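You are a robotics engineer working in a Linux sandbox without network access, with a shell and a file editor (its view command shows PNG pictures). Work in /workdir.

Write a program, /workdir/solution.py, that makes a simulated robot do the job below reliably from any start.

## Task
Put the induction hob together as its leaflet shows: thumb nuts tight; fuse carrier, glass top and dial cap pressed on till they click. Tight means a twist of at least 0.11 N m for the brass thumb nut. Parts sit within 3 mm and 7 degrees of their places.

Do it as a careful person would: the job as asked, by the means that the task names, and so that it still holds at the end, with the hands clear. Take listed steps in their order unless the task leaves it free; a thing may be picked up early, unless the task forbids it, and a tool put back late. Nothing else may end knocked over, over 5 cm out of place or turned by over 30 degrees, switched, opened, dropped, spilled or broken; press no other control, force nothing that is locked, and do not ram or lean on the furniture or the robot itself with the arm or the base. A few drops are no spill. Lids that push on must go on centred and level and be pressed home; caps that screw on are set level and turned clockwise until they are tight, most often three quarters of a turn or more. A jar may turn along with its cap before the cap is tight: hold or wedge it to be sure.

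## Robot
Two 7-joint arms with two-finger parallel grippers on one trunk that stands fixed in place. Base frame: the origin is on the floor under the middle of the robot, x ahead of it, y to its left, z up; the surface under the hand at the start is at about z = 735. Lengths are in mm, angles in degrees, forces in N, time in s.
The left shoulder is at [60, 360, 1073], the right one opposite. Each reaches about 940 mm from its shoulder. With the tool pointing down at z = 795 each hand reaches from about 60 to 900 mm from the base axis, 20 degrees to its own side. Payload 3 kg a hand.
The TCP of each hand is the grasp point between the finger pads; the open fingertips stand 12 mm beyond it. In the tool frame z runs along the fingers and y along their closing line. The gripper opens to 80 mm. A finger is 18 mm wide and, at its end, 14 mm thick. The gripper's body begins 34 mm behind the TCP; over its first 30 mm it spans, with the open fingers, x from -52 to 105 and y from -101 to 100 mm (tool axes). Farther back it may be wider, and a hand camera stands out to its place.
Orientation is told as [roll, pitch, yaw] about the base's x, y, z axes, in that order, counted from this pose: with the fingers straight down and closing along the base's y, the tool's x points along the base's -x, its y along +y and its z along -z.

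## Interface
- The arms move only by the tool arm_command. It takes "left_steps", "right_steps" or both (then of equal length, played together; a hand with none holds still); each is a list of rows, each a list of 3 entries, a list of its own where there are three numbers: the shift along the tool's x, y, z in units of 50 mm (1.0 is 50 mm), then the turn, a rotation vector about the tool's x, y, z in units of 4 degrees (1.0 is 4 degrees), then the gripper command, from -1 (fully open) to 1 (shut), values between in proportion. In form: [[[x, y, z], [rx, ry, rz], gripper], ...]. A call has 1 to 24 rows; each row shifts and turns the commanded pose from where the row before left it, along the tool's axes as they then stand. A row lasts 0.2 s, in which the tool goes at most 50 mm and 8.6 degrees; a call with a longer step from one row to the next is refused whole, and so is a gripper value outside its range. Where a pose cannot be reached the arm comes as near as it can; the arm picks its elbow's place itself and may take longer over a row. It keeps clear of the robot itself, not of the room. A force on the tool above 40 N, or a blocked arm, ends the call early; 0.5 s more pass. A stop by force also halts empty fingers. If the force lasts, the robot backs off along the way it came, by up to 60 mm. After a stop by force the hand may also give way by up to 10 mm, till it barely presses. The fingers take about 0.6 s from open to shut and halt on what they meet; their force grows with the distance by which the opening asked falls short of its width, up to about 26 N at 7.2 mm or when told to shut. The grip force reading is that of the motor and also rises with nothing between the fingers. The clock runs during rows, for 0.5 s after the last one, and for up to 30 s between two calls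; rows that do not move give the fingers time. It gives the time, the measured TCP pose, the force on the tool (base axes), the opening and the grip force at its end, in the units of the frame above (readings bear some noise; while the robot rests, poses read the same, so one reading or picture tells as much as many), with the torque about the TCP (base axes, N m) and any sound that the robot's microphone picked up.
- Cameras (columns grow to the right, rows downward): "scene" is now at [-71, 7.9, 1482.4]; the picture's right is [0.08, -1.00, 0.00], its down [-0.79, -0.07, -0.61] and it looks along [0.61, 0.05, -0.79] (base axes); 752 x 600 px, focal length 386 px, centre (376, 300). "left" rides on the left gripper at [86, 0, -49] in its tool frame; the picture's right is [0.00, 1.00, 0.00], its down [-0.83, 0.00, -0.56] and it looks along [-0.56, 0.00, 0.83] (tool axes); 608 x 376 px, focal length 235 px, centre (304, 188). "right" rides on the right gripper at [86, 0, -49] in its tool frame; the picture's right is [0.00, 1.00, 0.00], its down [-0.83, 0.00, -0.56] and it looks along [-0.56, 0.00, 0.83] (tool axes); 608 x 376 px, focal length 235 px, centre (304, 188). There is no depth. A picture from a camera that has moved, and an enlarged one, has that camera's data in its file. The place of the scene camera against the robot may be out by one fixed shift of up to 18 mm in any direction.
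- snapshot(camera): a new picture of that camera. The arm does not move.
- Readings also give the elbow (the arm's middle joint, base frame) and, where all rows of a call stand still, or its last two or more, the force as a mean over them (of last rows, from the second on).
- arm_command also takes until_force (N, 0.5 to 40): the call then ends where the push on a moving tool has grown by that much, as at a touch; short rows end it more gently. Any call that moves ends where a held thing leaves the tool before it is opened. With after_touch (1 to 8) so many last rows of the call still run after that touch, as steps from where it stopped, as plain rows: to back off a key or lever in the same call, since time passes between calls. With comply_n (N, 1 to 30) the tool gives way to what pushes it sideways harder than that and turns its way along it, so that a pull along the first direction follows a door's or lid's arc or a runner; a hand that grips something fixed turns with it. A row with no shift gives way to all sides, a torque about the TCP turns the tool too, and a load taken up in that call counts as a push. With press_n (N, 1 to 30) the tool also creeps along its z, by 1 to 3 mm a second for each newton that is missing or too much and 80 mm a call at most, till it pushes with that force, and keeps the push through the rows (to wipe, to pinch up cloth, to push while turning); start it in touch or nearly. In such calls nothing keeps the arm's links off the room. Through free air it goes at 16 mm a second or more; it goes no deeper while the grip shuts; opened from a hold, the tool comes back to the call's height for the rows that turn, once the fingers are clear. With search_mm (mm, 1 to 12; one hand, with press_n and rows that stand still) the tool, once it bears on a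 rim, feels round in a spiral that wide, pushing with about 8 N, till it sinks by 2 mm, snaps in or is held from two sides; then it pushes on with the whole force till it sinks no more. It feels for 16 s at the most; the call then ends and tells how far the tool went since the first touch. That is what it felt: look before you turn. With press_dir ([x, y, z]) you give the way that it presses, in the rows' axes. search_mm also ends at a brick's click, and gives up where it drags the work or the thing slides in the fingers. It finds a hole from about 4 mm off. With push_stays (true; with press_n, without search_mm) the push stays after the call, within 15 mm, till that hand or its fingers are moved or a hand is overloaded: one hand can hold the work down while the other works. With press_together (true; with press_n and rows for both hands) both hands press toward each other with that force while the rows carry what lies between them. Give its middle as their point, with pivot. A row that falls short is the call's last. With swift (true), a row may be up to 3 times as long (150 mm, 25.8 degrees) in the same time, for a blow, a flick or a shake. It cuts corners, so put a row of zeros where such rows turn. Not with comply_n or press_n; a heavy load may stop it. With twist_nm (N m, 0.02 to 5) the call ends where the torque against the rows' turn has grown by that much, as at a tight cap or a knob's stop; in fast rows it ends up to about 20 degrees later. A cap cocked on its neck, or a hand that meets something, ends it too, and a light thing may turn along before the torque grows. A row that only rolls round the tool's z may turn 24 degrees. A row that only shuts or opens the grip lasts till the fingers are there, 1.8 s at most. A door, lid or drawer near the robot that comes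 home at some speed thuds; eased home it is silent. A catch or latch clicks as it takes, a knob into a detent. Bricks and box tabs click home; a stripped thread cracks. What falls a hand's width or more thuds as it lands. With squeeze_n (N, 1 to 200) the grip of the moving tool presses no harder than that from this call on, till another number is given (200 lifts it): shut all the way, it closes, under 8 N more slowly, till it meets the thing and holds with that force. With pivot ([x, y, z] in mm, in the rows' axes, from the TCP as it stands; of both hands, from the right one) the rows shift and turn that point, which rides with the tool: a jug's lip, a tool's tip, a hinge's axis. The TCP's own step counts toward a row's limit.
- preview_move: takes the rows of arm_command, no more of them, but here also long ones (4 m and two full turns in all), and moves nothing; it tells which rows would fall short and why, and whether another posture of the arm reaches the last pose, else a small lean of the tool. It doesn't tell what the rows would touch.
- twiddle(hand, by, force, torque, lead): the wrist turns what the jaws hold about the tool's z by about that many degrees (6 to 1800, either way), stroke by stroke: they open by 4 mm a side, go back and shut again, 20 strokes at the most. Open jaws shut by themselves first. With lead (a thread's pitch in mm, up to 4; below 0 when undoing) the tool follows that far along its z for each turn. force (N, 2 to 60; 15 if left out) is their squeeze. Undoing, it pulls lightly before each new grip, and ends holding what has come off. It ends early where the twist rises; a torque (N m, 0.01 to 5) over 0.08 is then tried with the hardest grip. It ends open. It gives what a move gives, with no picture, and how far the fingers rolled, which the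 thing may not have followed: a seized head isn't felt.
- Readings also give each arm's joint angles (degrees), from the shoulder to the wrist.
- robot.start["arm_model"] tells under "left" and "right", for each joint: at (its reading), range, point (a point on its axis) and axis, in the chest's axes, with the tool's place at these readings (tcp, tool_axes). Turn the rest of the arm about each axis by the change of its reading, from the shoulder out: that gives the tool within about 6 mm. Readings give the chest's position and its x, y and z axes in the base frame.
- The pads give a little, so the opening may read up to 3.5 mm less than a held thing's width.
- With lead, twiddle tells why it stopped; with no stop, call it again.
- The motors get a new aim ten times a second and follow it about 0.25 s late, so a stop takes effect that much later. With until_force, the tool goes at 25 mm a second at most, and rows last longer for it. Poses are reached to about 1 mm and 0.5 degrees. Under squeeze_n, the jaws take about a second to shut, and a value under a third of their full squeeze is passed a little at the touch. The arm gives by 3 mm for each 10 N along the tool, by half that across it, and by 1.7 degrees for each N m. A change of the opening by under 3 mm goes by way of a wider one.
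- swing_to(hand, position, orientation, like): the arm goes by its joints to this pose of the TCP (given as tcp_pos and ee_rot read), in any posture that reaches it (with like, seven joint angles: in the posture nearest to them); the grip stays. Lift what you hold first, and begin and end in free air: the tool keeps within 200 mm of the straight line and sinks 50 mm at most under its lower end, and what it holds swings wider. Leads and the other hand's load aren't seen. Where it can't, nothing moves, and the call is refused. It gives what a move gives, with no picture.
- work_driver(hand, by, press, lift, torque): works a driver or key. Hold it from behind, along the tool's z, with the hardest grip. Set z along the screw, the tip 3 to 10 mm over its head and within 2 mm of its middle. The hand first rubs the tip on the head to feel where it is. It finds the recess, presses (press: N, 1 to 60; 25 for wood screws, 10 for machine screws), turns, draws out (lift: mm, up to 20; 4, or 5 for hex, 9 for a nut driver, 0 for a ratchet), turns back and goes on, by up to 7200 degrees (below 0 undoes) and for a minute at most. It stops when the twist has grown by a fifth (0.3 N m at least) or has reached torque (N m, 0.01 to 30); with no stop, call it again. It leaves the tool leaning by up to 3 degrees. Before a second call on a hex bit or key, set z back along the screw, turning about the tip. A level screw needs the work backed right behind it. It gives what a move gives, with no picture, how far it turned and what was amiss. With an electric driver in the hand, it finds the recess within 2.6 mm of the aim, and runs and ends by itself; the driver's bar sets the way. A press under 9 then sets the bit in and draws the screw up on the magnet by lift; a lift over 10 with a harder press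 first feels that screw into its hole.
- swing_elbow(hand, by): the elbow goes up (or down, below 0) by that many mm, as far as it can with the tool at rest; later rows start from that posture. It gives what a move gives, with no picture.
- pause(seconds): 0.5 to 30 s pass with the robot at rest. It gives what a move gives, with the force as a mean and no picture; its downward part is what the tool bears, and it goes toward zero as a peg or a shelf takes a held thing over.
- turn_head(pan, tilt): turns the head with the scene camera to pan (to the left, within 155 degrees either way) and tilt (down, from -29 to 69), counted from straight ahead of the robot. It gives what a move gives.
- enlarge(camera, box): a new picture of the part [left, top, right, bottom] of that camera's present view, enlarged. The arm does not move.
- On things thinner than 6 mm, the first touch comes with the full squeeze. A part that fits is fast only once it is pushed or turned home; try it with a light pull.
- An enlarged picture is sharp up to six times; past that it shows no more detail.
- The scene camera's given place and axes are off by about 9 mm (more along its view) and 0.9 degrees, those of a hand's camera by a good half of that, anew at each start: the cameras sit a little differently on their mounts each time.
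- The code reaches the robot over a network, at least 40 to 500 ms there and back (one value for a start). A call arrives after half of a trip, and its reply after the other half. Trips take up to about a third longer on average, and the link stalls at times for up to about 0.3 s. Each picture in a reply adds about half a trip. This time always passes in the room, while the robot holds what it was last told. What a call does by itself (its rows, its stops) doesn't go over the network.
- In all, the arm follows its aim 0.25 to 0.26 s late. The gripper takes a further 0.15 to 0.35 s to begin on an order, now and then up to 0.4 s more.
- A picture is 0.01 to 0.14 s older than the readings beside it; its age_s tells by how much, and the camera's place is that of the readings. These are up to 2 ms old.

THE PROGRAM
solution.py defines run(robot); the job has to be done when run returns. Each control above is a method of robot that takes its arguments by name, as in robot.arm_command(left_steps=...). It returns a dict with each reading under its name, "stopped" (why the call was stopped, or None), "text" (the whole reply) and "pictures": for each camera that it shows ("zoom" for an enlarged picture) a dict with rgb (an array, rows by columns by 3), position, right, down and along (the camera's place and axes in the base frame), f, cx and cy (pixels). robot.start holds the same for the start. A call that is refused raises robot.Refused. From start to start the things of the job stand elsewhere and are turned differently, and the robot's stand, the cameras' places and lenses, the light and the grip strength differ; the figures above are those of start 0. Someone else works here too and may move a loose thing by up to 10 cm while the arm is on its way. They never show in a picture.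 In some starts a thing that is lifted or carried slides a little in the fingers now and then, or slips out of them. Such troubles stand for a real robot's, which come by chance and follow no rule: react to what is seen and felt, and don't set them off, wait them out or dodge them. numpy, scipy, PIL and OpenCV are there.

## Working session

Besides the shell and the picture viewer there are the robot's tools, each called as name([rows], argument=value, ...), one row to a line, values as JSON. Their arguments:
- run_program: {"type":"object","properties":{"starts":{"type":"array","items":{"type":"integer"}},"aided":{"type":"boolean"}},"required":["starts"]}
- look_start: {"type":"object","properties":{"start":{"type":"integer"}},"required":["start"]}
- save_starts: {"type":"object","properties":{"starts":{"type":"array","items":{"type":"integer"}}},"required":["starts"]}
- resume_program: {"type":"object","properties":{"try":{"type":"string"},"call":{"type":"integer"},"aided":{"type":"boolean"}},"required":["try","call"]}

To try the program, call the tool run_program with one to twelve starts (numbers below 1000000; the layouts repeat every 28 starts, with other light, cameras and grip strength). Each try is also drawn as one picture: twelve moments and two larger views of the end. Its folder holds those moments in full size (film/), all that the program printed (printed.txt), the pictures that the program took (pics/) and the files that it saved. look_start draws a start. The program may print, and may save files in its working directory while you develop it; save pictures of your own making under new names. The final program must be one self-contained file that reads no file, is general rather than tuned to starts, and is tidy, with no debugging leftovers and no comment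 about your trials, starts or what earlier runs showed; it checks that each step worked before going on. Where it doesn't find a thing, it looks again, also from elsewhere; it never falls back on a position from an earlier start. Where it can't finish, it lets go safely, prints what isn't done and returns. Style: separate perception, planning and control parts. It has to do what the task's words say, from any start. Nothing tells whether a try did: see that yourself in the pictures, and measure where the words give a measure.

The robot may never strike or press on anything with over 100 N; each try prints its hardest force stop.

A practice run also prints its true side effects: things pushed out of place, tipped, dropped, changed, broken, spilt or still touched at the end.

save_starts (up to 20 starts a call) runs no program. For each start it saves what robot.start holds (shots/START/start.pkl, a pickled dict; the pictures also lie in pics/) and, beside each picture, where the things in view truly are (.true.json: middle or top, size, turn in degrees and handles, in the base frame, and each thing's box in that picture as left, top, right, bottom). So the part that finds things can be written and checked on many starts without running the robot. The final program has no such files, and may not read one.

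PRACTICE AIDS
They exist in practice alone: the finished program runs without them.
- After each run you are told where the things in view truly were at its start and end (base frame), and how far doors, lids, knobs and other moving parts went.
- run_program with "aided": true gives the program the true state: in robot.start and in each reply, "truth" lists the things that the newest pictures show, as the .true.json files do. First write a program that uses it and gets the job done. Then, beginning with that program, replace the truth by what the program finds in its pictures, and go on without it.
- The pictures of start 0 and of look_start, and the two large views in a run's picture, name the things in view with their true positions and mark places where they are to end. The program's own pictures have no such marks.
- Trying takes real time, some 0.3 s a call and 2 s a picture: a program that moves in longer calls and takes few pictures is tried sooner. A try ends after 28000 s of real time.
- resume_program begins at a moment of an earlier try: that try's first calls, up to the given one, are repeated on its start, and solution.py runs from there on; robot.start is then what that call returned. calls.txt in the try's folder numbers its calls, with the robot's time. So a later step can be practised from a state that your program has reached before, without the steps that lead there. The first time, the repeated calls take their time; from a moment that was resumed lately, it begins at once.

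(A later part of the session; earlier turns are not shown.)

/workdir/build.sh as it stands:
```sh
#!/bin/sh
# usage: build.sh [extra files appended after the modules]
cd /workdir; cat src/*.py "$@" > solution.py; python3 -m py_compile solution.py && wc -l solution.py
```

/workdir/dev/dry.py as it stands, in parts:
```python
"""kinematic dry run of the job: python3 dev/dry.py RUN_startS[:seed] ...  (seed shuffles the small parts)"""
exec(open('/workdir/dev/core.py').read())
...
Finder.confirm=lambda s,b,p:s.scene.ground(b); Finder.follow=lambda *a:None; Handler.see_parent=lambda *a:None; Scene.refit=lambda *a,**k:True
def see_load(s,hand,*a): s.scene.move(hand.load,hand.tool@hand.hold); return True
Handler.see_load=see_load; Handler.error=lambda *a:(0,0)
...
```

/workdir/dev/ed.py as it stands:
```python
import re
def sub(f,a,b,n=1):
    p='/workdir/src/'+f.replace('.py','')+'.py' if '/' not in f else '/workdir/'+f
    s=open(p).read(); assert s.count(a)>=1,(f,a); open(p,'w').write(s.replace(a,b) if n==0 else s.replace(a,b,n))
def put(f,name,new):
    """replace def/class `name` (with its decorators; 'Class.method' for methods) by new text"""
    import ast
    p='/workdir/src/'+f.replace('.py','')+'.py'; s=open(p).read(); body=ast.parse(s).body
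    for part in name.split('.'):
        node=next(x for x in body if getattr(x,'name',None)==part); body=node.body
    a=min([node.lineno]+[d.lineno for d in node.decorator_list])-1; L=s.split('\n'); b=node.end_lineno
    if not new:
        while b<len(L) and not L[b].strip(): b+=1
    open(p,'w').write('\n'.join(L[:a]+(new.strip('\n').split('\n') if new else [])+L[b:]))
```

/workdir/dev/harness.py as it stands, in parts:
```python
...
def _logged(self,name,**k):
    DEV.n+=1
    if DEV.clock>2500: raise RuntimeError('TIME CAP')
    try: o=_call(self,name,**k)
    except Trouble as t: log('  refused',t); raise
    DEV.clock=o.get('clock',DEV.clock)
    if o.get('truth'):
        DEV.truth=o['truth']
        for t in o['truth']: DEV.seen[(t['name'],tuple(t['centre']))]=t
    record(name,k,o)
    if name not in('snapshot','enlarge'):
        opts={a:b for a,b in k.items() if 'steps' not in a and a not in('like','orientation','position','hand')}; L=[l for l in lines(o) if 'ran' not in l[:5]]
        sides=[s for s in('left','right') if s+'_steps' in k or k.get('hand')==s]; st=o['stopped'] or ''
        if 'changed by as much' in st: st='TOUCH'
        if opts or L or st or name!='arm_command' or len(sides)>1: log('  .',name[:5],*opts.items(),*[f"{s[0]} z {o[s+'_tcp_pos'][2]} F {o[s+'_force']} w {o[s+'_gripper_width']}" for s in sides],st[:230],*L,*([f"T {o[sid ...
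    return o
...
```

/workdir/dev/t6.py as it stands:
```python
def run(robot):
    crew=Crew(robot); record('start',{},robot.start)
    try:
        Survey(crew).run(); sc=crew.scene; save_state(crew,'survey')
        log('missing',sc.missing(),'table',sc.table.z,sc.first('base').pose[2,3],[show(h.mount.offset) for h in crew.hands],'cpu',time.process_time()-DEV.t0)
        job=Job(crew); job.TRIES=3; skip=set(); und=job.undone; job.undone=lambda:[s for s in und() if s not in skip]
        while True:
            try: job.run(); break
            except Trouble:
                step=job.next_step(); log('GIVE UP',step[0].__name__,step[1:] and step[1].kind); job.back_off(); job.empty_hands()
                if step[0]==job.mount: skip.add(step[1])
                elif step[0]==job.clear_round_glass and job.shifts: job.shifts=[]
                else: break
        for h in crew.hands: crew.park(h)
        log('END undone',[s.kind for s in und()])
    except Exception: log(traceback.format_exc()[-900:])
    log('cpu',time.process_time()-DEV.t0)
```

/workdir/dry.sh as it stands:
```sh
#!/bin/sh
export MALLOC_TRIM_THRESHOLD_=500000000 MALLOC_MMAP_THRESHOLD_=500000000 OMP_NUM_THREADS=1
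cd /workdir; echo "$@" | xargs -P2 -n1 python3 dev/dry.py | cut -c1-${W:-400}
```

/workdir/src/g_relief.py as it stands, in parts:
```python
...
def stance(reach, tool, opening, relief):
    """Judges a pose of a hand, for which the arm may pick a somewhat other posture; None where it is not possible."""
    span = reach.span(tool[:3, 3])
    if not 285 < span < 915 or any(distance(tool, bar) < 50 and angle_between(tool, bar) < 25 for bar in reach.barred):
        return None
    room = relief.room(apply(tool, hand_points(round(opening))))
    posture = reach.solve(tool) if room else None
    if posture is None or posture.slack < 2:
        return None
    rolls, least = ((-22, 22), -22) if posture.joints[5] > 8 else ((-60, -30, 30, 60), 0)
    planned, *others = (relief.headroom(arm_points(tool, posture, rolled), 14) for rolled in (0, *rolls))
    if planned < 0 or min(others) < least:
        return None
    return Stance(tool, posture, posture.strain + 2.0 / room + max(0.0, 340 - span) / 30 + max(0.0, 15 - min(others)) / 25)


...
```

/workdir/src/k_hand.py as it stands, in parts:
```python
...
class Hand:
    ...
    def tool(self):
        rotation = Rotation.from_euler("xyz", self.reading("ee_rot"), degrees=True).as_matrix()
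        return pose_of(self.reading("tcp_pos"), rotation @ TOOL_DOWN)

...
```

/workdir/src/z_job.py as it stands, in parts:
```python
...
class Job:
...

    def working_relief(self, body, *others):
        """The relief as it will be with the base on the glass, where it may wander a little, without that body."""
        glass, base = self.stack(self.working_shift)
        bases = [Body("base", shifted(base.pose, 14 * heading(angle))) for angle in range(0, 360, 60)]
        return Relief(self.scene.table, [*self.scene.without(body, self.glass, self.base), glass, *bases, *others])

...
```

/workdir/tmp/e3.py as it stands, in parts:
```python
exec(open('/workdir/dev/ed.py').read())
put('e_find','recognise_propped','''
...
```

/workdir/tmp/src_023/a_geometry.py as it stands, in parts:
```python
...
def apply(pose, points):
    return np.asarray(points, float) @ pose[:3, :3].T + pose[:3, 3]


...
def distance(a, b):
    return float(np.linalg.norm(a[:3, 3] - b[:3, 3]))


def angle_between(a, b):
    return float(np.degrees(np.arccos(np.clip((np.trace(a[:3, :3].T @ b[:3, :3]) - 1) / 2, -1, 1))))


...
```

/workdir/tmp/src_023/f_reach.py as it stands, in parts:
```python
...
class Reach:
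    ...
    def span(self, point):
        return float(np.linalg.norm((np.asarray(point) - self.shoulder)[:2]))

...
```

```bash
cd /workdir && python3 - <<'EOF'
exec(open('/workdir/dev/ed.py').read())
sub('g_relief','''    span = reach.span(tool[:3, 3])
    if not 285 < span < 915 or any(distance(tool, bar) < 50 and angle_between(tool, bar) < 25 for bar in reach.barred):
        return None
''','''    span = reach.span(tool[:3, 3])
    near = min(span + 85, reach.span(apply(tool, (0, 0, -207))))
    if near < 288 or span > 915 or any(distance(tool, bar) < 50 and angle_between(tool, bar) < 25 for bar in reach.barred):
        return None
''')
sub('g_relief','max(0.0, 340 - span) / 30','max(0.0, 340 - near) / 30')
sub('dev/dry.py','def see_load(s,hand,*a): ','def see_load(s,hand,*a): hand.sees_load=True; ')
EOF
time W=330 ./dry.sh 024_start41 023_start1 023_start2 024_start44
```

```text
41 OK 52s 4 PAIRg PAIRg nutR10> PAIRg baseR> guidR rotoR bracL10 mainL fuseL10 sinkR19> sinkL grilR inleL> inleL coilR sensR nutL nutL nutR key R dispR28 PAIRb PAIRg capR10
1 OK 55s 5 [!noplace fuse @clear_crowded clear_away] PAIRg [!noplace fuse @clear_crowded clear_away] PAIRg fuseL19> PAIRg baseR19@855> guidR10 rotoR bracL19@838 mainL fuseR10 sinkL grilR inleR28 coilR sensR19 nutR10> nutR nutR19> nutR nutR10> nutR key R dispR PAIRb PAIRg capR
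2 OK 28s 4 PAIRg nutR10> baseR> guidR rotoR bracR mainR fuseR28> fuseR sinkR grilR10 inleR coilR10 sensR10 nutR nutR10> nutR nutR key R19 dispR19 PAIRb PAIRg capR
44 OK 61s 10 [!noplace display @clear_crowded clear_away] [!noplace inlet @clear_crowded clear_away] PAIRg [!noplace display @clear_crowded clear_away] [!noplace inlet @clear_crowded clear_away] nutR> PAIRg dispL10> inleR> PAIRg mainL> grilR19@817> guidR47@883> baseL> guidL rotoL bracL mainL fuseR sinkL> sinkL grilR inleR coilL2
real	1m59.115s
user	3m3.850s
sys	0m14.491s
```

```bash
cd /workdir && sed -i 's/DEV.clock>2500/DEV.clock>3000/' dev/harness.py && ./build.sh dev/harness.py dev/t6.py && df -h /workdir | tail -1; du -sh runs
```

```text
3190 solution.py
/dev/vda        252G  5.3G   76G   7% /
3.7G	runs
```

run_program(starts=[53,54,55,57,58,65,69,68,71,73], aided=true)

```text
start 53: the program ran to its end; ended at 2235 s after 957 calls; force stops 0; side effects: none; picture: runs/028_start53/film.png
truly, at the start (base frame, mm): hob base middle [763.0, 480.0, 761.0], turned -133.0 degrees; hob fan rotor middle [794.0, 178.0, 743.0], turned -134.0 degrees; hob fan bracket middle [627.0, 569.0, 741.0], turned -130.0 degrees; air guide middle [755.0, 257.0, 748.0], turned -128.0 degrees; hob main board middle [654.0, -18.0, 746.0], turned -135.0 degrees; hob heat sink middle [686.0, 127.0, 753.0], turned -137.0 degrees; mains inlet middle [323.0, 258.0, 745.0], turned -47.0 degrees; vent grille middle [704.0, -159.0, 747.0], turned 27.0 degrees; hob coil middle [930.0, 321.0, 744.0], turned -134.0 degrees; heat sensor middle [851.0, 33.0, 743.0], turned -103.0 degrees; green key board middle [835.0, -110.0, 752.0], turned -60.0 degrees; display module middle [534.0, -32.0, 744.0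], turned -152.0 degrees; red fuse carrier middle [692.0, -89.0, 744.0], turned 131.0 degrees; brass thumb nut middle [589.0, 365.0, 741.0], turned 75.0 degrees; hob glass top middle [492.0, 181.0, 778.0], turned -133.0 degrees; hob dial cap middle [414.0, 367.0, 743.0], turned -132.0 degrees
truly, at the end (base frame, mm): hob base middle [735.0, -59.0, 761.0], turned -132.0 degrees; hob glass top middle [735.0, -59.0, 788.0], turned -132.0 degrees; hob dial cap middle [623.0, -122.0, 811.0], turned 96.0 degrees; fan blades middle [609.0, -737.0, 980.0], turned to 0.0 degrees (shut 0.0, open 360.0)
truly, parts that move: fan blades turns from 0 (shut) to 360 (open) degrees: 0 at the start, 0 to 0 on the way, 0 at the end

start 54: the program ran to its end; ended at 1929 s after 989 calls; force stops 1, the hardest at 40 N; side effects: none; picture: runs/028_start54/film.png
truly, at the start (base frame, mm): hob base middle [731.0, 306.0, 761.0], turned -133.0 degrees; hob fan rotor middle [768.0, 51.0, 743.0], turned -143.0 degrees; hob fan bracket middle [620.0, 428.0, 741.0], turned -137.0 degrees; air guide middle [710.0, -310.0, 748.0], turned -2.0 degrees; hob main board middle [655.0, -154.0, 746.0], turned -134.0 degrees; hob heat sink middle [747.0, -65.0, 749.0], turned -144.0 degrees; vent grille middle [820.0, -161.0, 747.0], turned -44.0 degrees; hob coil middle [918.0, 181.0, 744.0], turned 46.0 degrees; heat sensor middle [329.0, 126.0, 743.0], turned -28.0 degrees; green key board middle [770.0, -245.0, 752.0], turned -124.0 degrees; display module middle [538.0, -220.0, 744.0], turned -123.0 degrees; red fuse carrier middle [435.0, -121.0, 744.0], turned -39.0 degrees; brass thumb nut middle [510.0, 229.0, 741.0], turned -160.0 degrees; brass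 thumb nut middle [557.0, 351.0, 741.0], turned -97.0 degrees; brass thumb nut middle [499.0, 315.0, 741.0], turned 14.0 degrees; hob glass top middle [511.0, 58.0, 778.0], turned -135.0 degrees
truly, at the end (base frame, mm): hob base middle [733.0, -195.0, 761.0], turned -135.0 degrees; vent grille middle [796.0, -54.0, 759.0], turned 45.0 degrees; hob glass top middle [733.0, -195.0, 788.0], turned -135.0 degrees; hob dial cap middle [618.0, -250.0, 811.0], turned 153.0 degrees

start 55: the program ran to its end; ended at 1820 s after 1005 calls; force stops 0; side effects: none; picture: runs/028_start55/film.png
truly, at the start (base frame, mm): hob base middle [733.0, 310.0, 761.0], turned -133.0 degrees; hob fan rotor middle [779.0, 21.0, 743.0], turned -127.0 degrees; hob fan bracket middle [605.0, 397.0, 741.0], turned -134.0 degrees; air guide middle [731.0, -82.0, 748.0], turned -52.0 degrees; hob main board middle [644.0, -167.0, 746.0], turned -130.0 degrees; hob heat sink middle [871.0, -135.0, 749.0], turned -65.0 degrees; mains inlet middle [256.0, 86.0, 745.0], turned -39.0 degrees; vent grille middle [719.0, -327.0, 747.0], turned 7.0 degrees; hob coil middle [901.0, 164.0, 744.0], turned -133.0 degrees; heat sensor middle [513.0, -167.0, 743.0], turned -151.0 degrees; green key board middle [706.0, -225.0, 752.0], turned -45.0 degrees; display module middle [873.0, -270.0, 744.0], turned -17.0 degrees; red fuse carrier middle [810.0, -99.0, 744.0], turned 41.0 degrees; brass thumb nut middle [553.0, 219.0, 741.0], turned -147.0 degrees; brass thumb nut middle [325.0, 105.0, 741.0], turned -31.0 degrees; brass thumb nut middle [406.0, 215.0, 741.0], turned 165.0 degrees
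truly, at the end (base frame, mm): hob base middle [700.0, 224.0, 761.0], turned -46.0 degrees; hob glass top middle [700.0, 224.0, 788.0], turned -46.0 degrees; hob dial cap middle [753.0, 107.0, 811.0], turned 115.0 degrees

start 57: the program ran to its end; ended at 2184 s after 953 calls; force stops 0; side effects: none; picture: runs/028_start57/film.png
truly, at the start (base frame, mm): hob base middle [830.0, 5.0, 761.0], turned -180.0 degrees; hob fan rotor middle [674.0, -265.0, 743.0], turned -172.0 degrees; hob fan bracket middle [875.0, 166.0, 741.0], turned -179.0 degrees; air guide middle [598.0, -485.0, 748.0], turned -139.0 degrees; hob main board middle [450.0, -275.0, 746.0], turned -180.0 degrees; hob heat sink middle [336.0, -242.0, 749.0], turned 95.0 degrees; mains inlet middle [358.0, 146.0, 745.0], turned 168.0 degrees; vent grille middle [527.0, -466.0, 747.0], turned 166.0 degrees; hob coil middle [838.0, -218.0, 744.0], turned -180.0 degrees; heat sensor middle [630.0, -364.0, 743.0], turned 156.0 degrees; green key board middle [438.0, -350.0, 752.0], turned -91.0 degrees; display module middle [508.0, -188.0, 748.0], turned 180.0 degrees; red fuse carrier middle [372.0, -170.0, 744.0], turned 123.0 degrees; brass thumb nut middle [691.0, -134.0, 741.0], turned 122.0 degrees; brass thumb nut middle [633.0, 140.0, 741.0], turned -76.0 degrees; brass thumb nut middle [547.0, 154.0, 741.0], turned 157.0 degrees
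truly, at the end (base frame, mm): hob base middle [441.0, -381.0, 761.0], turned -90.0 degrees; vent grille middle [386.0, -237.0, 759.0], turned -90.0 degrees; hob glass top middle [441.0, -381.0, 788.0], turned -89.0 degrees; hob dial cap middle [400.0, -502.0, 811.0], turned 105.0 degrees

start 58: the program ran to its end; ended at 2734 s after 1917 calls; force stops 0; side effects: none; picture: runs/028_start58/film.png
truly, at the start (base frame, mm): hob base middle [834.0, -304.0, 761.0], turned -180.0 degrees; hob fan rotor middle [666.0, -530.0, 743.0], turned 175.0 degrees; hob fan bracket middle [789.0, -122.0, 741.0], turned 12.0 degrees; air guide middle [631.0, -636.0, 748.0], turned 14.0 degrees; hob main board middle [459.0, -580.0, 746.0], turned 173.0 degrees; hob heat sink middle [430.0, -774.0, 749.0], turned 178.0 degrees; mains inlet middle [548.0, -140.0, 745.0], turned -100.0 degrees; vent grille middle [619.0, -725.0, 747.0], turned 140.0 degrees; hob coil middle [833.0, -518.0, 744.0], turned -178.0 degrees; heat sensor middle [368.0, -485.0, 743.0], turned -114.0 degrees; green key board middle [465.0, -662.0, 752.0], turned -91.0 degrees; display module middle [339.0, -594.0, 744.0], turned 19.0 degrees; red fuse carrier middle [421.0, -146.0, 744.0], turned 63.0 degrees; brass thumb nut middle [486.0, -114.0, 741.0], turned -128.0 degrees; brass thumb nut middle [610.0, -154.0, 741.0], turned 44.0 degrees; hob glass top middle [502.0, -320.0, 778.0], turned -180.0 degrees
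truly, at the end (base frame, mm): hob base middle [502.0, -325.0, 818.0], turned 177.0 degrees; hob fan rotor middle [459.0, -287.0, 809.0], turned 90.0 degrees; hob fan bracket middle [459.0, -287.0, 824.0], turned -3.0 degrees; hob main board middle [535.0, -388.0, 818.0], turned 178.0 degrees; hob heat sink middle [751.0, -250.0, 749.0], turned -1.0 degrees; mains inlet middle [426.0, -420.0, 819.0], turned 177.0 degrees; vent grille middle [734.0, -316.0, 741.0], turned 120.0 degrees; hob coil middle [534.0, -317.0, 838.0], turned 177.0 degrees; heat sensor middle [531.0, -326.0, 846.0], turned -36.0 degrees; green key board middle [382.0, -317.0, 856.0], turned 177.0 degrees; display module middle [380.0, -347.0, 843.0], turned -4.0 degrees; red fuse carrier middle [751.0, -347.0, 744.0], turned 0.0 degrees; brass thumb nut middle [504.0, -238.0, 840.0], turned -119.0 degrees; brass thumb nut middle [635.0, -316.0, 806.0], turned -6.0 degrees; brass thumb nut middle [445.0, -360.0, 841.0], turned 109.0 degrees; hob glass top middle [442.0, -319.0, 778.0], turned 180.0 degrees

start 65: the program ran to its end; ended at 1909 s after 1055 calls; force stops 1, the hardest at 40 N; side effects: none; picture: runs/028_start65/film.png
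truly, at the start (base frame, mm): hob base middle [812.0, -43.0, 761.0], turned -180.0 degrees; hob fan rotor middle [661.0, -264.0, 743.0], turned 174.0 degrees; hob fan bracket middle [777.0, 109.0, 741.0], turned 179.0 degrees; air guide middle [617.0, -349.0, 748.0], turned -20.0 degrees; hob main board middle [417.0, -334.0, 746.0], turned -178.0 degrees; hob heat sink middle [514.0, -251.0, 753.0], turned 174.0 degrees; mains inlet middle [280.0, -270.0, 745.0], turned 108.0 degrees; vent grille middle [552.0, -540.0, 747.0], turned -83.0 degrees; hob coil middle [846.0, -264.0, 744.0], turned 176.0 degrees; heat sensor middle [498.0, -480.0, 743.0], turned -39.0 degrees; green key board middle [372.0, -490.0, 752.0], turned -154.0 degrees; red fuse carrier middle [573.0, -469.0, 744.0], turned 171.0 degrees; brass thumb nut middle [887.0, 131.0, 741.0], turned 100.0 degrees; brass thumb nut middle [640.0, 111.0, 741.0], turned 131.0 degrees; hob glass top middle [452.0, -70.0, 778.0], turned -180.0 degrees; hob dial cap middle [578.0, 104.0, 743.0], turned 3.0 degrees
truly, at the end (base frame, mm): hob base middle [762.0, -59.0, 761.0], turned 92.0 degrees; hob fan rotor middle [795.0, -13.0, 751.0], turned 96.0 degrees; hob fan bracket middle [795.0, -13.0, 766.0], turned 92.0 degrees; hob main board middle [700.0, -112.0, 758.0], turned 92.0 degrees; hob heat sink middle [711.0, -76.0, 757.0], turned -88.0 degrees; mains inlet middle [659.0, 7.0, 761.0], turned 92.0 degrees; vent grille middle [823.0, -201.0, 759.0], turned 92.0 degrees; hob coil middle [773.0, -89.0, 781.0], turned 92.0 degrees; heat sensor middle [763.0, -87.0, 789.0], turned -64.0 degrees; green key board middle [757.0, 62.0, 796.0], turned 92.0 degrees; display module middle [727.0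, 61.0, 784.0], turned 92.0 degrees; red fuse carrier middle [680.0, -152.0, 758.0], turned -88.0 degrees; brass thumb nut middle [766.0, -179.0, 783.0], turned -123.0 degrees; brass thumb nut middle [848.0, -52.0, 783.0], turned -48.0 degrees; brass thumb nut middle [721.0, -5.0, 783.0], turned -30.0 degrees; hob glass top middle [452.0, -69.0, 778.0], turned 180.0 degrees

start 69: the program ran to its end; ended at 1892 s after 834 calls; force stops 0; side effects: none; picture: runs/028_start69/film.png
truly, at the start (base frame, mm): hob base middle [787.0, -48.0, 761.0], turned -179.0 degrees; hob fan rotor middle [647.0, -299.0, 743.0], turned -148.0 degrees; hob fan bracket middle [805.0, 106.0, 741.0], turned 171.0 degrees; air guide middle [391.0, -503.0, 748.0], turned 127.0 degrees; hob main board middle [423.0, -323.0, 746.0], turned 176.0 degrees; hob heat sink middle [504.0, -236.0, 753.0], turned 179.0 degrees; mains inlet middle [427.0, 134.0, 745.0], turned 171.0 degrees; vent grille middle [528.0, -474.0, 747.0], turned 98.0 degrees; hob coil middle [825.0, -278.0, 744.0], turned 180.0 degrees; heat sensor middle [550.0, -429.0, 743.0], turned -142.0 degrees; green key board middle [429.0, -408.0, 752.0], turned -92.0 degrees; display module middle [288.0, -416.0, 744.0], turned 82.0 degrees; red fuse carrier middle [313.0, -276.0, 744.0], turned 78.0 degrees; brass thumb nut middle [706.0, 96.0, 741.0], turned -3.0 degrees; brass thumb nut middle [603.0, 23.0, 741.0], turned 112.0 degrees; brass thumb nut middle [553.0, 96.0, 741.0], turned -77.0 degrees
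truly, at the end (base frame, mm): hob base middle [741.0, -106.0, 761.0], turned 167.0 degrees; hob glass top middle [741.0, -106.0, 788.0], turned 167.0 degrees; hob dial cap middle [633.0, -37.0, 811.0], turned 173.0 degrees

start 68: the program ran to its end; ended at 1705 s after 841 calls; force stops 1, the hardest at 40 N; side effects: none; picture: runs/028_start68/film.png
truly, at the start (base frame, mm): hob base middle [709.0, 314.0, 761.0], turned -136.0 degrees; hob fan rotor middle [778.0, 59.0, 743.0], turned -141.0 degrees; hob fan bracket middle [598.0, 422.0, 741.0], turned 39.0 degrees; air guide middle [780.0, -63.0, 748.0], turned 49.0 degrees; hob main board middle [654.0, -159.0, 746.0], turned -135.0 degrees; hob heat sink middle [709.0, -37.0, 750.0], turned 51.0 degrees; mains inlet middle [320.0, 100.0, 745.0], turned -164.0 degrees; vent grille middle [800.0, -246.0, 747.0], turned 6.0 degrees; hob coil middle [912.0, 182.0, 744.0], turned -140.0 degrees; heat sensor middle [844.0, -4.0, 743.0], turned -138.0 degrees; green key board middle [694.0, -225.0, 752.0], turned -43.0 degrees; display module middle [709.0, -349.0, 744.0], turned 130.0 degrees; red fuse carrier middle [524.0, -155.0, 744.0], turned 77.0 degrees; brass thumb nut middle [252.0, 88.0, 741.0], turned -152.0 degrees; brass thumb nut middle [435.0, 239.0, 741.0], turned 116.0 degrees; brass thumb nut middle [473.0, 288.0, 741.0], turned -40.0 degrees
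truly, at the end (base frame, mm): hob base middle [736.0, -193.0, 761.0], turned -136.0 degrees; vent grille middle [801.0, -53.0, 759.0], turned 44.0 degrees; hob glass top middle [736.0, -193.0, 788.0], turned -136.0 degrees; hob dial cap middle [620.0, -247.0, 811.0], turned -59.0 degrees

start 71: the program ran to its end; ended at 2114 s after 1032 calls; force stops 0; side effects: none; picture: runs/028_start71/film.png
truly, at the start (base frame, mm): hob base middle [738.0, 310.0, 761.0], turned -134.0 degrees; hob fan rotor middle [767.0, 42.0, 743.0], turned -135.0 degrees; hob fan bracket middle [644.0, 432.0, 741.0], turned -138.0 degrees; air guide middle [846.0, -244.0, 748.0], turned -23.0 degrees; hob main board middle [655.0, -151.0, 746.0], turned -134.0 degrees; hob heat sink middle [677.0, -16.0, 753.0], turned -135.0 degrees; mains inlet middle [488.0, 284.0, 745.0], turned 170.0 degrees; vent grille middle [545.0, -204.0, 747.0], turned 32.0 degrees; hob coil middle [888.0, 155.0, 744.0], turned -135.0 degrees; heat sensor middle [381.0, -56.0, 743.0], turned -111.0 degrees; green key board middle [711.0, -216.0, 752.0], turned -45.0 degrees; display module middle [744.0, -74.0, 744.0], turned -91.0 degrees; red fuse carrier middle [889.0, -181.0, 744.0], turned -77.0 degrees; brass thumb nut middle [556.0, 330.0, 741.0], turned -93.0 degrees; brass thumb nut middle [357.0, 125.0, 741.0], turned -104.0 degrees; hob glass top middle [511.0, 58.0, 778.0], turned -135.0 degrees
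truly, at the end (base frame, mm): hob base middle [722.0, -189.0, 761.0], turned -135.0 degrees; vent grille middle [784.0, -47.0, 759.0], turned 45.0 degrees; green key board middle [636.0, -274.0, 796.0], turned -135.0 degrees; hob glass top middle [722.0, -189.0, 788.0], turned -135.0 degrees; hob dial cap middle [606.0, -245.0, 811.0], turned 34.0 degrees

start 73: the program ran to its end; ended at 2040 s after 1065 calls; force stops 0; side effects: none; picture: runs/028_start73/film.png
truly, at the start (base frame, mm): hob base middle [697.0, 343.0, 761.0], turned -132.0 degrees; hob fan rotor middle [707.0, 66.0, 743.0], turned -127.0 degrees; hob fan bracket middle [561.0, 425.0, 741.0], turned -135.0 degrees; air guide middle [786.0, 19.0, 748.0], turned 63.0 degrees; hob main board middle [629.0, -144.0, 746.0], turned 61.0 degrees; hob heat sink middle [826.0, -201.0, 749.0], turned 172.0 degrees; mains inlet middle [386.0, 248.0, 745.0], turned 28.0 degrees; vent grille middle [524.0, -205.0, 747.0], turned -133.0 degrees; hob coil middle [869.0, 203.0, 744.0], turned -137.0 degrees; heat sensor middle [539.0, -71.0, 744.0], turned -139.0 degrees; green key board middle [734.0, -267.0, 752.0], turned -125.0 degrees; display module middle [580.0, -35.0, 748.0], turned -139.0 degrees; red fuse carrier middle [746.0, -79.0, 744.0], turned -172.0 degrees; brass thumb nut middle [460.0, 331.0, 741.0], turned 166.0 degrees; brass thumb nut middle [327.0, 208.0, 741.0], turned -136.0 degrees; hob glass top middle [451.0, 93.0, 778.0], turned -137.0 degrees
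truly, at the end (base frame, mm): hob base middle [695.0, -151.0, 761.0], turned -136.0 degrees; hob glass top middle [695.0, -151.0, 788.0], turned -136.0 degrees; hob dial cap middle [579.0, -205.0, 811.0], turned -120.0 degrees
```

```bash
cd /workdir; for s in 53 54 55 57 58 65 68 69 71 73; do echo "== $s"; grep -E "END|TROUBLE|GIVE|Error|find_again ->" runs/028_start$s/log.txt | sed -E 's/:[0-9]+//g' | cut -c1-170 | head -28; done
```

```text
== 53
[89 217s] TROUBLE there is no free place for the nut @ clear_round_glass clear_crowded clear_away put_aside
[223 474s] TROUBLE there is no free place for the coil @ clear_round_glass clear_crowded clear_away put_aside
[957 2234s] END undone []
== 54
[93 206s] TROUBLE there is no free place for the nut @ clear_round_glass clear_crowded clear_away put_aside
[366 629s] TROUBLE the main board is not where it was @ seat bring travel play check_load
[369 635s] find_again -> 658.2 -153.8 735.0 0.0 0.0 -134.7 vs truth [0.2 0.2 0.6] yaw 0.3 tilt 0
[696 1217s] TROUBLE the nut is not where it was @ seat bring travel play check_load
[699 1224s] find_again -> 754.0 -368.3 735.0 0.0 0.0 0.0 vs truth [0.  0.7 0. ] yaw 0.0 tilt 0
[710 1241s] TROUBLE the nut is not where it was @ seat bring travel play check_load
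[713 1248s] find_again -> 728.9 -104.7 735.0 0.0 0.0 -0.0 vs truth [0.9 0.3 0. ] yaw -0.0 tilt 0
[805 1679s] TROUBLE the key board is not where it was @ seat bring travel play check_load
[808 1684s] find_again -> 772.0 -242.7 735.0 0.0 0.0 -121.7 vs truth [0.  0.3 0.3] yaw 0.3 tilt 0
[989 1929s] END undone []
== 55
[505 719s] TROUBLE the right hand does not get to its goal @ search inspect view travel move fail
[509 725s] TROUBLE the right hand does not get to its goal @ search inspect view travel move fail
[512 727s] TROUBLE the inlet has not been found @ <module> run run mount part_for
[1005 1820s] END undone []
== 57
[86 219s] TROUBLE there is no free place for the fuse @ clear_round_glass clear_crowded clear_away put_aside
[113 278s] TROUBLE there is no free place for the fuse @ clear_round_glass clear_crowded clear_away put_aside
[231 506s] TROUBLE the guide is not where it was @ seat fetch take grasp
[235 514s] find_again -> 623.6 -440.7 735.1 0.0 0.0 -136.1 vs truth [-0.4  0.3  0.6] yaw -0.1 tilt 0
[953 2184s] END undone []
== 58
[326 538s] TROUBLE the main board is not where it was @ run mount error
[350 570s] find_again -> 534.6 -389.1 808.5 179.1 -6.4 177.7 vs truth [ -2.7   0.1 -21. ] yaw -0.3 tilt 7
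[350 570s] TROUBLE the main board has fallen over and can't be set upright @ mount seat fetch set_upright
[350 570s] TROUBLE the main board has fallen over and can't be set upright @ mount seat fetch set_upright
[350 570s] GIVE UP g main board
[533 780s] TROUBLE no grip on the fuse leads to its place @ run run mount seat fetch
[717 966s] TROUBLE no grip on the fuse leads to its place @ run run mount seat fetch
[900 1149s] TROUBLE no grip on the fuse leads to its place @ run run mount seat fetch
[900 1149s] GIVE UP g fuse
[1088 1358s] TROUBLE no grip on the sink leads to its place @ run run mount seat fetch
[1267 1558s] TROUBLE no grip on the sink leads to its place @ run run mount seat fetch
[1415 1725s] TROUBLE the sink is not where it was @ set_down bring travel play check_load
[1415 1725s] GIVE UP g sink
[1463 1795s] TROUBLE the grille does not sit right @ _run_code <module> run run mount
[1467 1803s] TROUBLE the grille is not where it was @ mount seat fetch take confirm
[1470 1808s] find_again -> 731.8 -304.4 741.0 118.1 90.0 45.0 vs truth [1.3 0.1 0. ] yaw -75.0 tilt 90
[1470 1808s] TROUBLE the grille has fallen over and can't be set upright @ mount seat fetch set_upright
[1470 1808s] GIVE UP g grille
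[1550 1930s] TROUBLE the coil does not sit right @ _run_code <module> run run mount
[1666 2083s] TROUBLE the nut is not where it was @ seat bring travel play check_load
[1669 2088s] find_again -> 737.1 -515.9 744.0 90.0 -0.0 -150.0 vs truth [0.1 0.3 0. ] yaw 0.0 tilt 90
[1767 2369s] TROUBLE the nut does not come tight @ <module> run run mount tighten
[1775 2380s] TROUBLE the nut is not where it was @ run mount tighten come_to_nut
[1798 2408s] find_again -> 636.3 -308.4 806.1 89.7 -17.5 -6.5 vs truth [ 0.6 -0.4  0.2] yaw -0.5 tilt 90
[1798 2408s] TROUBLE the nut has fallen over and can't be set upright @ mount seat fetch set_upright
[1798 2408s] GIVE UP g nut
[1913 2716s] TROUBLE there is no place on the table for the base @ _run_code <module> run run lower_base
[1914 2721s] TROUBLE there is no place on the table for the base @ _run_code <module> run run lower_base
== 65
[308 495s] TROUBLE the guide is not where it was @ seat bring travel play check_load
[311 500s] find_again -> 618.2 -346.3 734.9 0.0 0.0 -17.6 vs truth [-0.8 -0.3  0.4] yaw -0.6 tilt 0
[567 802s] TROUBLE the grille is not where it was @ seat bring travel play check_load
[569 806s] find_again -> 613.6 -341.8 740.9 126.7 90.0 -96.6 vs truth [ 0.8 -2.5 -0.1] yaw 26.4 tilt 90
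[609 868s] TROUBLE the grille is not where it was @ set_down descend move play check_load
[612 873s] find_again -> 655.5 -275.2 734.9 0.0 0.0 149.8 vs truth [-0.5 -0.2 -0.1] yaw -0.2 tilt 0
[936 1737s] TROUBLE the key board is not where it was @ seat bring travel play check_load
[939 1742s] find_again -> 387.5 -453.0 734.9 -0.0 0.0 -154.6 vs truth [-0.5 -1.   0.2] yaw 0.4 tilt 0
[1049 1892s] TROUBLE the hands can't hold the glass on its way @ run close put_on take
[1051 1897s] TROUBLE the hands can't hold the glass on its way @ run close put_on take
[1053 1900s] TROUBLE the hands can't hold the glass on its way @ run close put_on take
[1053 1900s] GIVE UP g glass
[1055 1909s] END undone ['glass', 'cap']
== 68
[130 256s] TROUBLE the inlet is not where it was @ clear_away put_aside set_down confirm
[133 261s] find_again -> 754.2 -397.6 735.0 0.0 0.0 29.3 vs truth [-0.8  0.4  0.7] yaw -0.7 tilt 0
[841 1704s] END undone []
== 69
[116 276s] TROUBLE the guide is not where it was @ mount seat fetch take confirm
[119 284s] find_again -> 429.2 -537.6 735.1 0.0 0.0 133.9 vs truth [0.2 0.4 0.6] yaw -0.1 tilt 0
[834 1892s] END undone []
== 71
[260 494s] TROUBLE the right hand does not get to its goal @ put_aside take grasp feel fail
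[261 496s] TROUBLE there is no free place for the fuse @ clear_round_glass clear_crowded clear_away put_aside
[272 523s] TROUBLE the base is not where it was @ set_down bring travel play check_load
[275 528s] find_again -> 735.6 309.5 735.0 0.0 0.0 -135.8 vs truth [-0.4  0.5 -0. ] yaw 0.2 tilt 0
[333 625s] TROUBLE the rotor is not where it was @ seat fetch take grasp
[356 653s] find_again -> 728.8 102.3 735.0 -0.0 0.0 22.6 vs truth [ 0.7  0.7 -0. ] yaw 0.3 tilt 0
[447 785s] TROUBLE there is no free place for the fuse @ run mount seat fetch put_aside
[1032 2114s] END undone []
== 73
[239 444s] TROUBLE the glass is not where it was @ shift_glass lay bring carry
[250 464s] find_again -> 472.4 111.0 763.0 0.0 0.0 -135.3 
[497 833s] TROUBLE the grille is not where it was @ mount seat fetch take confirm
[522 867s] find_again -> 524.6 -204.8 735.0 0.0 0.0 47.3 vs truth [0.6 0.2 0. ] yaw 0.3 tilt 0
[1065 2040s] END undone []
```

```bash
cd /workdir && grep -E "^\[(29[0-9]|3[0-5][0-9]) " runs/028_start58/log.txt | cut -c1-220; ls runs/028_start58/f03[0-3]*
```

```text
[292 463s]   . arm_c ('until_force', 4) r z 834.8 F [-0.5, -1.0, -1.0] w 17.9 TOUCH
[293 471s]   . arm_c ('press_n', 8) ('press_dir', [0.08193850863004093, 0.008697191535074231, 0.996599437920214]) ('search_mm', 3) r z 827.3 F [1.3, 0.5, -0.1] w 17.9 stopped in row 6 (right hand): it sank and bears agai
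[294 471s]   held main board 0.82 d 0.6 0.0 -0.3 -0.1 2.5 0.0 w 17.9
[294 471s]   fit base 0.51/0.45/..5../0.55 d 1.2 0.1 0.0 0.0 -0.0 -0.9
[294 471s] lower -> False 0.0 of 7.3 xy [-6.5 -0.4]
[296 474s]   held main board 0.85 d 0.1 0.0 0.0 0.0 0.0 0.1 w 17.9
[296 474s]   FIT-FAIL base 0.42 d -8.8 0.9 -0.0 -0.0 0.0 1.0
[300 480s]   . arm_c ('until_force', 4) r z 834.8 F [0.8, 0.6, 1.3] w 17.9 
[301 481s]   . arm_c ('until_force', 6) r z 834.3 F [-0.7, 0.0, 1.2] w 17.9 TOUCH
[302 498s]   . arm_c ('press_n', 8) ('press_dir', [0.12186934340514748, 0.006929223042348088, 0.9925219639917434]) ('search_mm', 3) r z 831.1 F [2.1, 4.0, 5.7] w 17.9  the right tool went since the first touch: [1.3, -2.
[303 498s]   held main board 0.82 d -0.2 0.0 0.2 0.4 -0.7 0.3 w 17.9
[303 498s]   fit base 0.54/0.43/..5../0.56 d 11.4 1.3 -0.0 -0.0 -0.0 -1.4
[303 498s] lower -> False 1.5 of 7.3 xy [ 4.3 -1.8]
[305 501s]   held main board 0.83 d 0.0 -0.0 -0.0 0.0 0.0 -0.0 w 17.9
[305 501s]   fit base 0.49/0.39/..5../0.49 d -1.4 2.1 0.0 0.0 0.0 -0.7
[310 509s]   . arm_c ('until_force', 4) r z 835.2 F [0.1, 0.1, -1.2] w 17.6 TOUCH
[311 512s]   . arm_c ('press_n', 8) ('press_dir', [0.11320321376790674, 0.0, 0.9935718556765875]) ('search_mm', 3) r z 828.0 F [0.5, 0.9, 1.0] w 17.6 stopped in row 6 (right hand): it sank and bears again, or is held fro
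[312 512s]   held main board 0.82 d 0.6 -0.1 -0.5 -0.3 2.6 -0.4 w 17.6
[312 512s]   fit base 0.54/0.47/..5../0.54 d 2.5 -0.3 -0.0 -0.0 -0.0 -1.3
[312 512s] lower -> True 0.5 of 7.3 xy [-1.8 -1.2]
[316 518s]   fit base 0.32/0.39/..5../0.45 d -13.3 2.2 -0.0 0.0 -0.0 -1.7
[316 518s]   FIT-FAIL main board 0.44/0.45/0.47 d -1.0 -2.5 6.2 3.5 -0.4 1.6
[319 523s]   fit base 0.69 d -8.4 -0.2 -0.0 0.0 -0.0 2.0
[319 523s]   FIT-FAIL main board 0.48/0.46/0.41 d -1.3 -1.8 -1.5 -0.2 -6.5 0.9
[322 529s]   FIT-FAIL main board 0.50/0.48/0.38 d -0.5 -1.5 -1.6 -0.1 -6.4 1.0
[326 538s]   FIT-FAIL main board 0.49/0.48/0.38 d 0.0 -1.6 -1.3 -0.3 -6.4 1.0
[326 538s] TROUBLE the main board is not where it was @ run:2896 mount:3008 error:2683
[326 538s] find_again main board [ 554. -391.  817.]
[328 541s]   recognise main board 1 views: main board 0.52 @534,-390
[350 570s] find_again -> 534.6 -389.1 808.5 179.1 -6.4 177.7 vs truth [ -2.7   0.1 -21. ] yaw -0.3 tilt 7
[350 570s] set_upright main board 534.6 -389.1 808.5 179.1 -6.4 177.7
[350 570s] TROUBLE the main board has fallen over and can't be set upright @ mount:3002 seat:2564 fetch:2413 set_upright:2470
[350 570s] set_upright main board 534.6 -389.1 808.5 179.1 -6.4 177.7
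[350 570s] TROUBLE the main board has fallen over and can't be set upright @ mount:3002 seat:2564 fetch:2413 set_upright:2470
[350 570s] GIVE UP g main board
[355 591s]   fit fuse 0.98 d -1.2 0.1 -0.3 -0.0 0.0 -0.1
[355 591s]   fit fuse 0.98 d 0.3 0.0 -0.0 -0.0 -0.0 -0.0
[355 591s] grasp fuse right lean 19 skew 0 handle 12 open 24 vs truth [-0.2 -1.1  0.6] yaw -0.4 tilt 0
[358 595s]   . arm_c ('until_force', 6) r z 758.3 F [0.6, 0.3, 0.0] w 23.7 
[359 596s]   . arm_c ('until_force', 6) r z 758.6 F [0.2, 0.3, 1.0] w 23.7 
runs/028_start58/f0303_base.jpg
runs/028_start58/f0303_main.jpg
runs/028_start58/f0305_base.jpg
runs/028_start58/f0305_main.jpg
runs/028_start58/f0312_base.jpg
runs/028_start58/f0312_main.jpg
runs/028_start58/f0316_base.jpg
runs/028_start58/f0316_main.jpg
runs/028_start58/f0319_base.jpg
runs/028_start58/f0319_main.jpg
runs/028_start58/f0322_main.jpg
runs/028_start58/f0326_main.jpg
```

```bash
cd /workdir && grep -E "^\[(10[0-5][0-9]) " runs/028_start65/log.txt | cut -c1-200 | grep -v "  \. "
```

```text
[1000 1809s]   fit key board 0.92 d 0.1 -0.3 0.0 -0.0 -0.0 0.2
[1000 1809s]   fit display 0.97/0.96/0.81 d 0.1 -1.3 0.6 -0.3 0.2 -0.1
[1000 1809s] error -> display 1.4 mm 0.3 deg vs truth [ 0.3 -0.5  0.6] yaw -0.6 tilt 0
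[1000 1809s] press display 7
[1010 1830s]   fit key board 0.94 d -0.0 0.0 0.0 0.0 -0.0 -0.0
[1010 1830s]   fit display 0.98/0.98/0.84 d 0.2 -1.0 0.9 -0.6 -0.3 0.3
[1010 1830s] error -> display 1.4 mm 0.7 deg vs truth [-0.2 -0.   0.8] yaw -0.3 tilt 0
[1010 1830s] STATE 14disp
[1010 1830s] mount -> None
[1010 1830s] take PAIR base 451.5 -69.0 793.8 -0.0 0.0 178.4 to 762.0 -59.0 734.9 0.0 0.0 90.0
[1017 1857s]   fit base 0.87 d 0.0 -0.3 0.0 0.1 -0.1 0.1
[1017 1857s]   fit base 0.88 d -0.0 -0.1 -0.0 0.0 -0.0 0.0
[1023 1866s]   fit base 0.74 d 0.2 -1.1 -1.1 -1.7 -0.2 -0.9
[1039 1883s]   fit base 0.73 d 3.0 1.5 -2.1 -0.3 -0.7 -0.5
[1049 1892s]   fit base 0.82 d -0.4 0.3 0.7 0.0 -0.1 2.1
[1049 1892s]   fit base 0.81 d -0.4 -0.2 0.0 -0.0 -0.0 -0.0
[1049 1892s] STATE stand
[1049 1892s] lower_base -> None
[1049 1892s] take PAIR glass 452.1 -69.2 762.9 -0.0 -0.0 -180.0 to 761.9 -59.8 772.2 -0.0 -0.0 92.1
[1049 1892s] TROUBLE the hands can't hold the glass on its way @ run:2896 close:3046 put_on:2836 take:2746
[1051 1897s] take PAIR glass 452.1 -69.2 762.9 -0.0 -0.0 -180.0 to 761.9 -59.8 772.2 -0.0 -0.0 92.1
[1051 1897s] TROUBLE the hands can't hold the glass on its way @ run:2896 close:3046 put_on:2836 take:2746
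[1053 1900s] take PAIR glass 452.1 -69.2 762.9 -0.0 -0.0 -180.0 to 761.9 -59.8 772.2 -0.0 -0.0 92.1
[1053 1900s] TROUBLE the hands can't hold the glass on its way @ run:2896 close:3046 put_on:2836 take:2746
[1053 1900s] GIVE UP g glass
[1055 1909s] END undone ['glass', 'cap']
[1055 1909s] cpu 197.060475072
```

```bash
cd /workdir && grep -E "^\[(2[0-8][0-9]|29[01]) " runs/028_start58/log.txt | grep -v "  \. " | cut -c1-200 | tail -42; python3 - <<'EOF'
import cv2,numpy as np
d='/workdir/runs/028_start58/'
import glob
fs=[sorted(glob.glob(d+'f028*_base.jpg'))[-1],d+'f0312_base.jpg',d+'f0319_main.jpg']; print(fs)
ims=[cv2.imread(f) for f in fs]; ims=[np.hstack([i,0*i])[:,:1216] for i in ims]
cv2.imwrite('/workdir/tmp/o.png',np.vstack(ims))
EOF
```

```text
[202 332s]   fit rotor 0.74 d -0.2 0.7 -0.2 0.0 -0.0 0.3
[202 332s]   fit rotor 0.73 d -0.1 -0.2 -0.0 0.0 -0.0 0.0
[202 332s] grasp rotor right lean 0 skew 0 handle 30 open 42 vs truth [0.6 0.4 0. ] yaw 0.2 tilt 0
[210 340s]   held rotor 0.68/0.67/..21../0.68 d 0.5 0.0 -0.2 0.2 0.3 -0.1 w 28.6
[215 350s]   held rotor 0.66 d -0.4 0.1 0.9 -0.5 -1.0 0.5 w 28.2
[215 350s]   fit base 0.63 d 0.2 -0.2 -0.0 0.0 0.0 -0.0
[220 354s]   held rotor 0.67 d -0.2 0.0 0.1 -0.2 -0.1 -0.1 w 28.2
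[220 354s]   fit base 0.65 d 0.2 0.0 -0.0 0.0 0.0 -0.0
[225 363s] lower -> True -1.3 of 13.5 xy [ 0.  -0.5]
[230 367s]   fit rotor 0.77/0.77/0.31 d 0.1 -0.4 -0.8 -0.8 0.4 -0.4
[230 367s] error -> rotor 0.9 mm 0.9 deg vs truth [ 1.  -0.3  0.6] yaw 0.6 tilt 1
[230 367s] STATE 01roto
[230 367s] mount -> None
[234 372s]   fit bracket 0.94 d -0.2 0.5 -0.1 -0.0 0.0 0.1
[234 372s]   fit bracket 0.94 d -0.1 -0.0 -0.0 -0.0 0.0 0.0
[234 372s] grasp bracket right lean 0 skew 0 handle 34 open 46 vs truth [-0.5  0.3  0.1] yaw -0.1 tilt 0
[241 380s]   held bracket 0.89/0.89/..21../0.90 d -0.3 -0.2 0.3 0.1 0.0 0.3 w 32.8
[245 389s]   held bracket 0.82/0.82/..21../0.83 d 0.1 0.1 -0.1 0.0 0.0 0.0 w 32.8
[245 389s]   fit base 0.68 d 0.0 0.1 -0.0 0.0 0.0 0.0
[249 393s]   held bracket 0.84 d -0.0 0.0 0.0 0.0 0.0 0.0 w 32.8
[249 393s]   fit base 0.60 d 0.3 0.2 -0.0 0.0 0.0 0.0
[256 403s] lower -> True -1.3 of 8 xy [0.1 0.5]
[261 406s]   fit base 0.66 d -0.2 -0.2 -0.0 0.0 0.0 -0.0
[261 406s]   fit bracket 0.83/0.84/0.60 d -0.1 0.2 -0.9 -0.1 0.6 0.3
[261 406s] error -> bracket 0.9 mm 0.7 deg vs truth [ 0.5 -0.   0.5] yaw 0.2 tilt 1
[261 406s] STATE 02brac
[261 406s] mount -> None
[267 422s]   fit main board 0.87 d -0.0 0.3 -0.0 0.0 0.0 0.0
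[267 422s]   fit main board 0.87 d 0.0 -0.0 -0.0 0.0 0.0 0.0
[267 422s] grasp main board right lean 0 skew 0 handle 17.5 open 30 vs truth [0.5 0.2 0.6] yaw -0.4 tilt 0
[274 430s]   held main board 0.81/0.81/..21../0.82 d 0.0 -0.3 -0.0 0.1 0.3 0.2 w 17.9
[278 438s]   held main board 0.85 d 0.0 -0.0 0.0 0.1 0.1 0.0 w 17.9
[278 438s]   fit base 0.39/0.39/..5../0.47 d 3.3 4.9 -0.0 0.0 -0.0 0.5
[282 443s]   held main board 0.85 d 0.0 0.0 -0.0 -0.1 -0.0 -0.0 w 17.9
[282 443s]   fit base 0.39/0.42/..5../0.53 d 4.3 -6.0 -0.0 0.0 -0.0 -2.5
[287 454s]   held main board 0.75/0.65/..21../0.80 d 1.2 0.2 -1.4 -0.3 4.0 -0.2 w 17.9
[287 454s]   FIT-FAIL base 0.45 d -4.8 1.6 -0.0 0.0 -0.0 5.2
[287 454s] lower -> False 0.5 of 7.3 xy [-1.7 -0.1]
[289 458s]   held main board 0.83 d 0.1 0.0 0.7 -0.2 0.8 0.0 w 17.9
[289 458s]   FIT-FAIL base 0.41 d -8.2 0.6 -0.0 -0.0 -0.0 -0.6
['/workdir/runs/028_start58/f0289_base.jpg', '/workdir/runs/028_start58/f0312_base.jpg', '/workdir/runs/028_start58/f0319_main.jpg']
```

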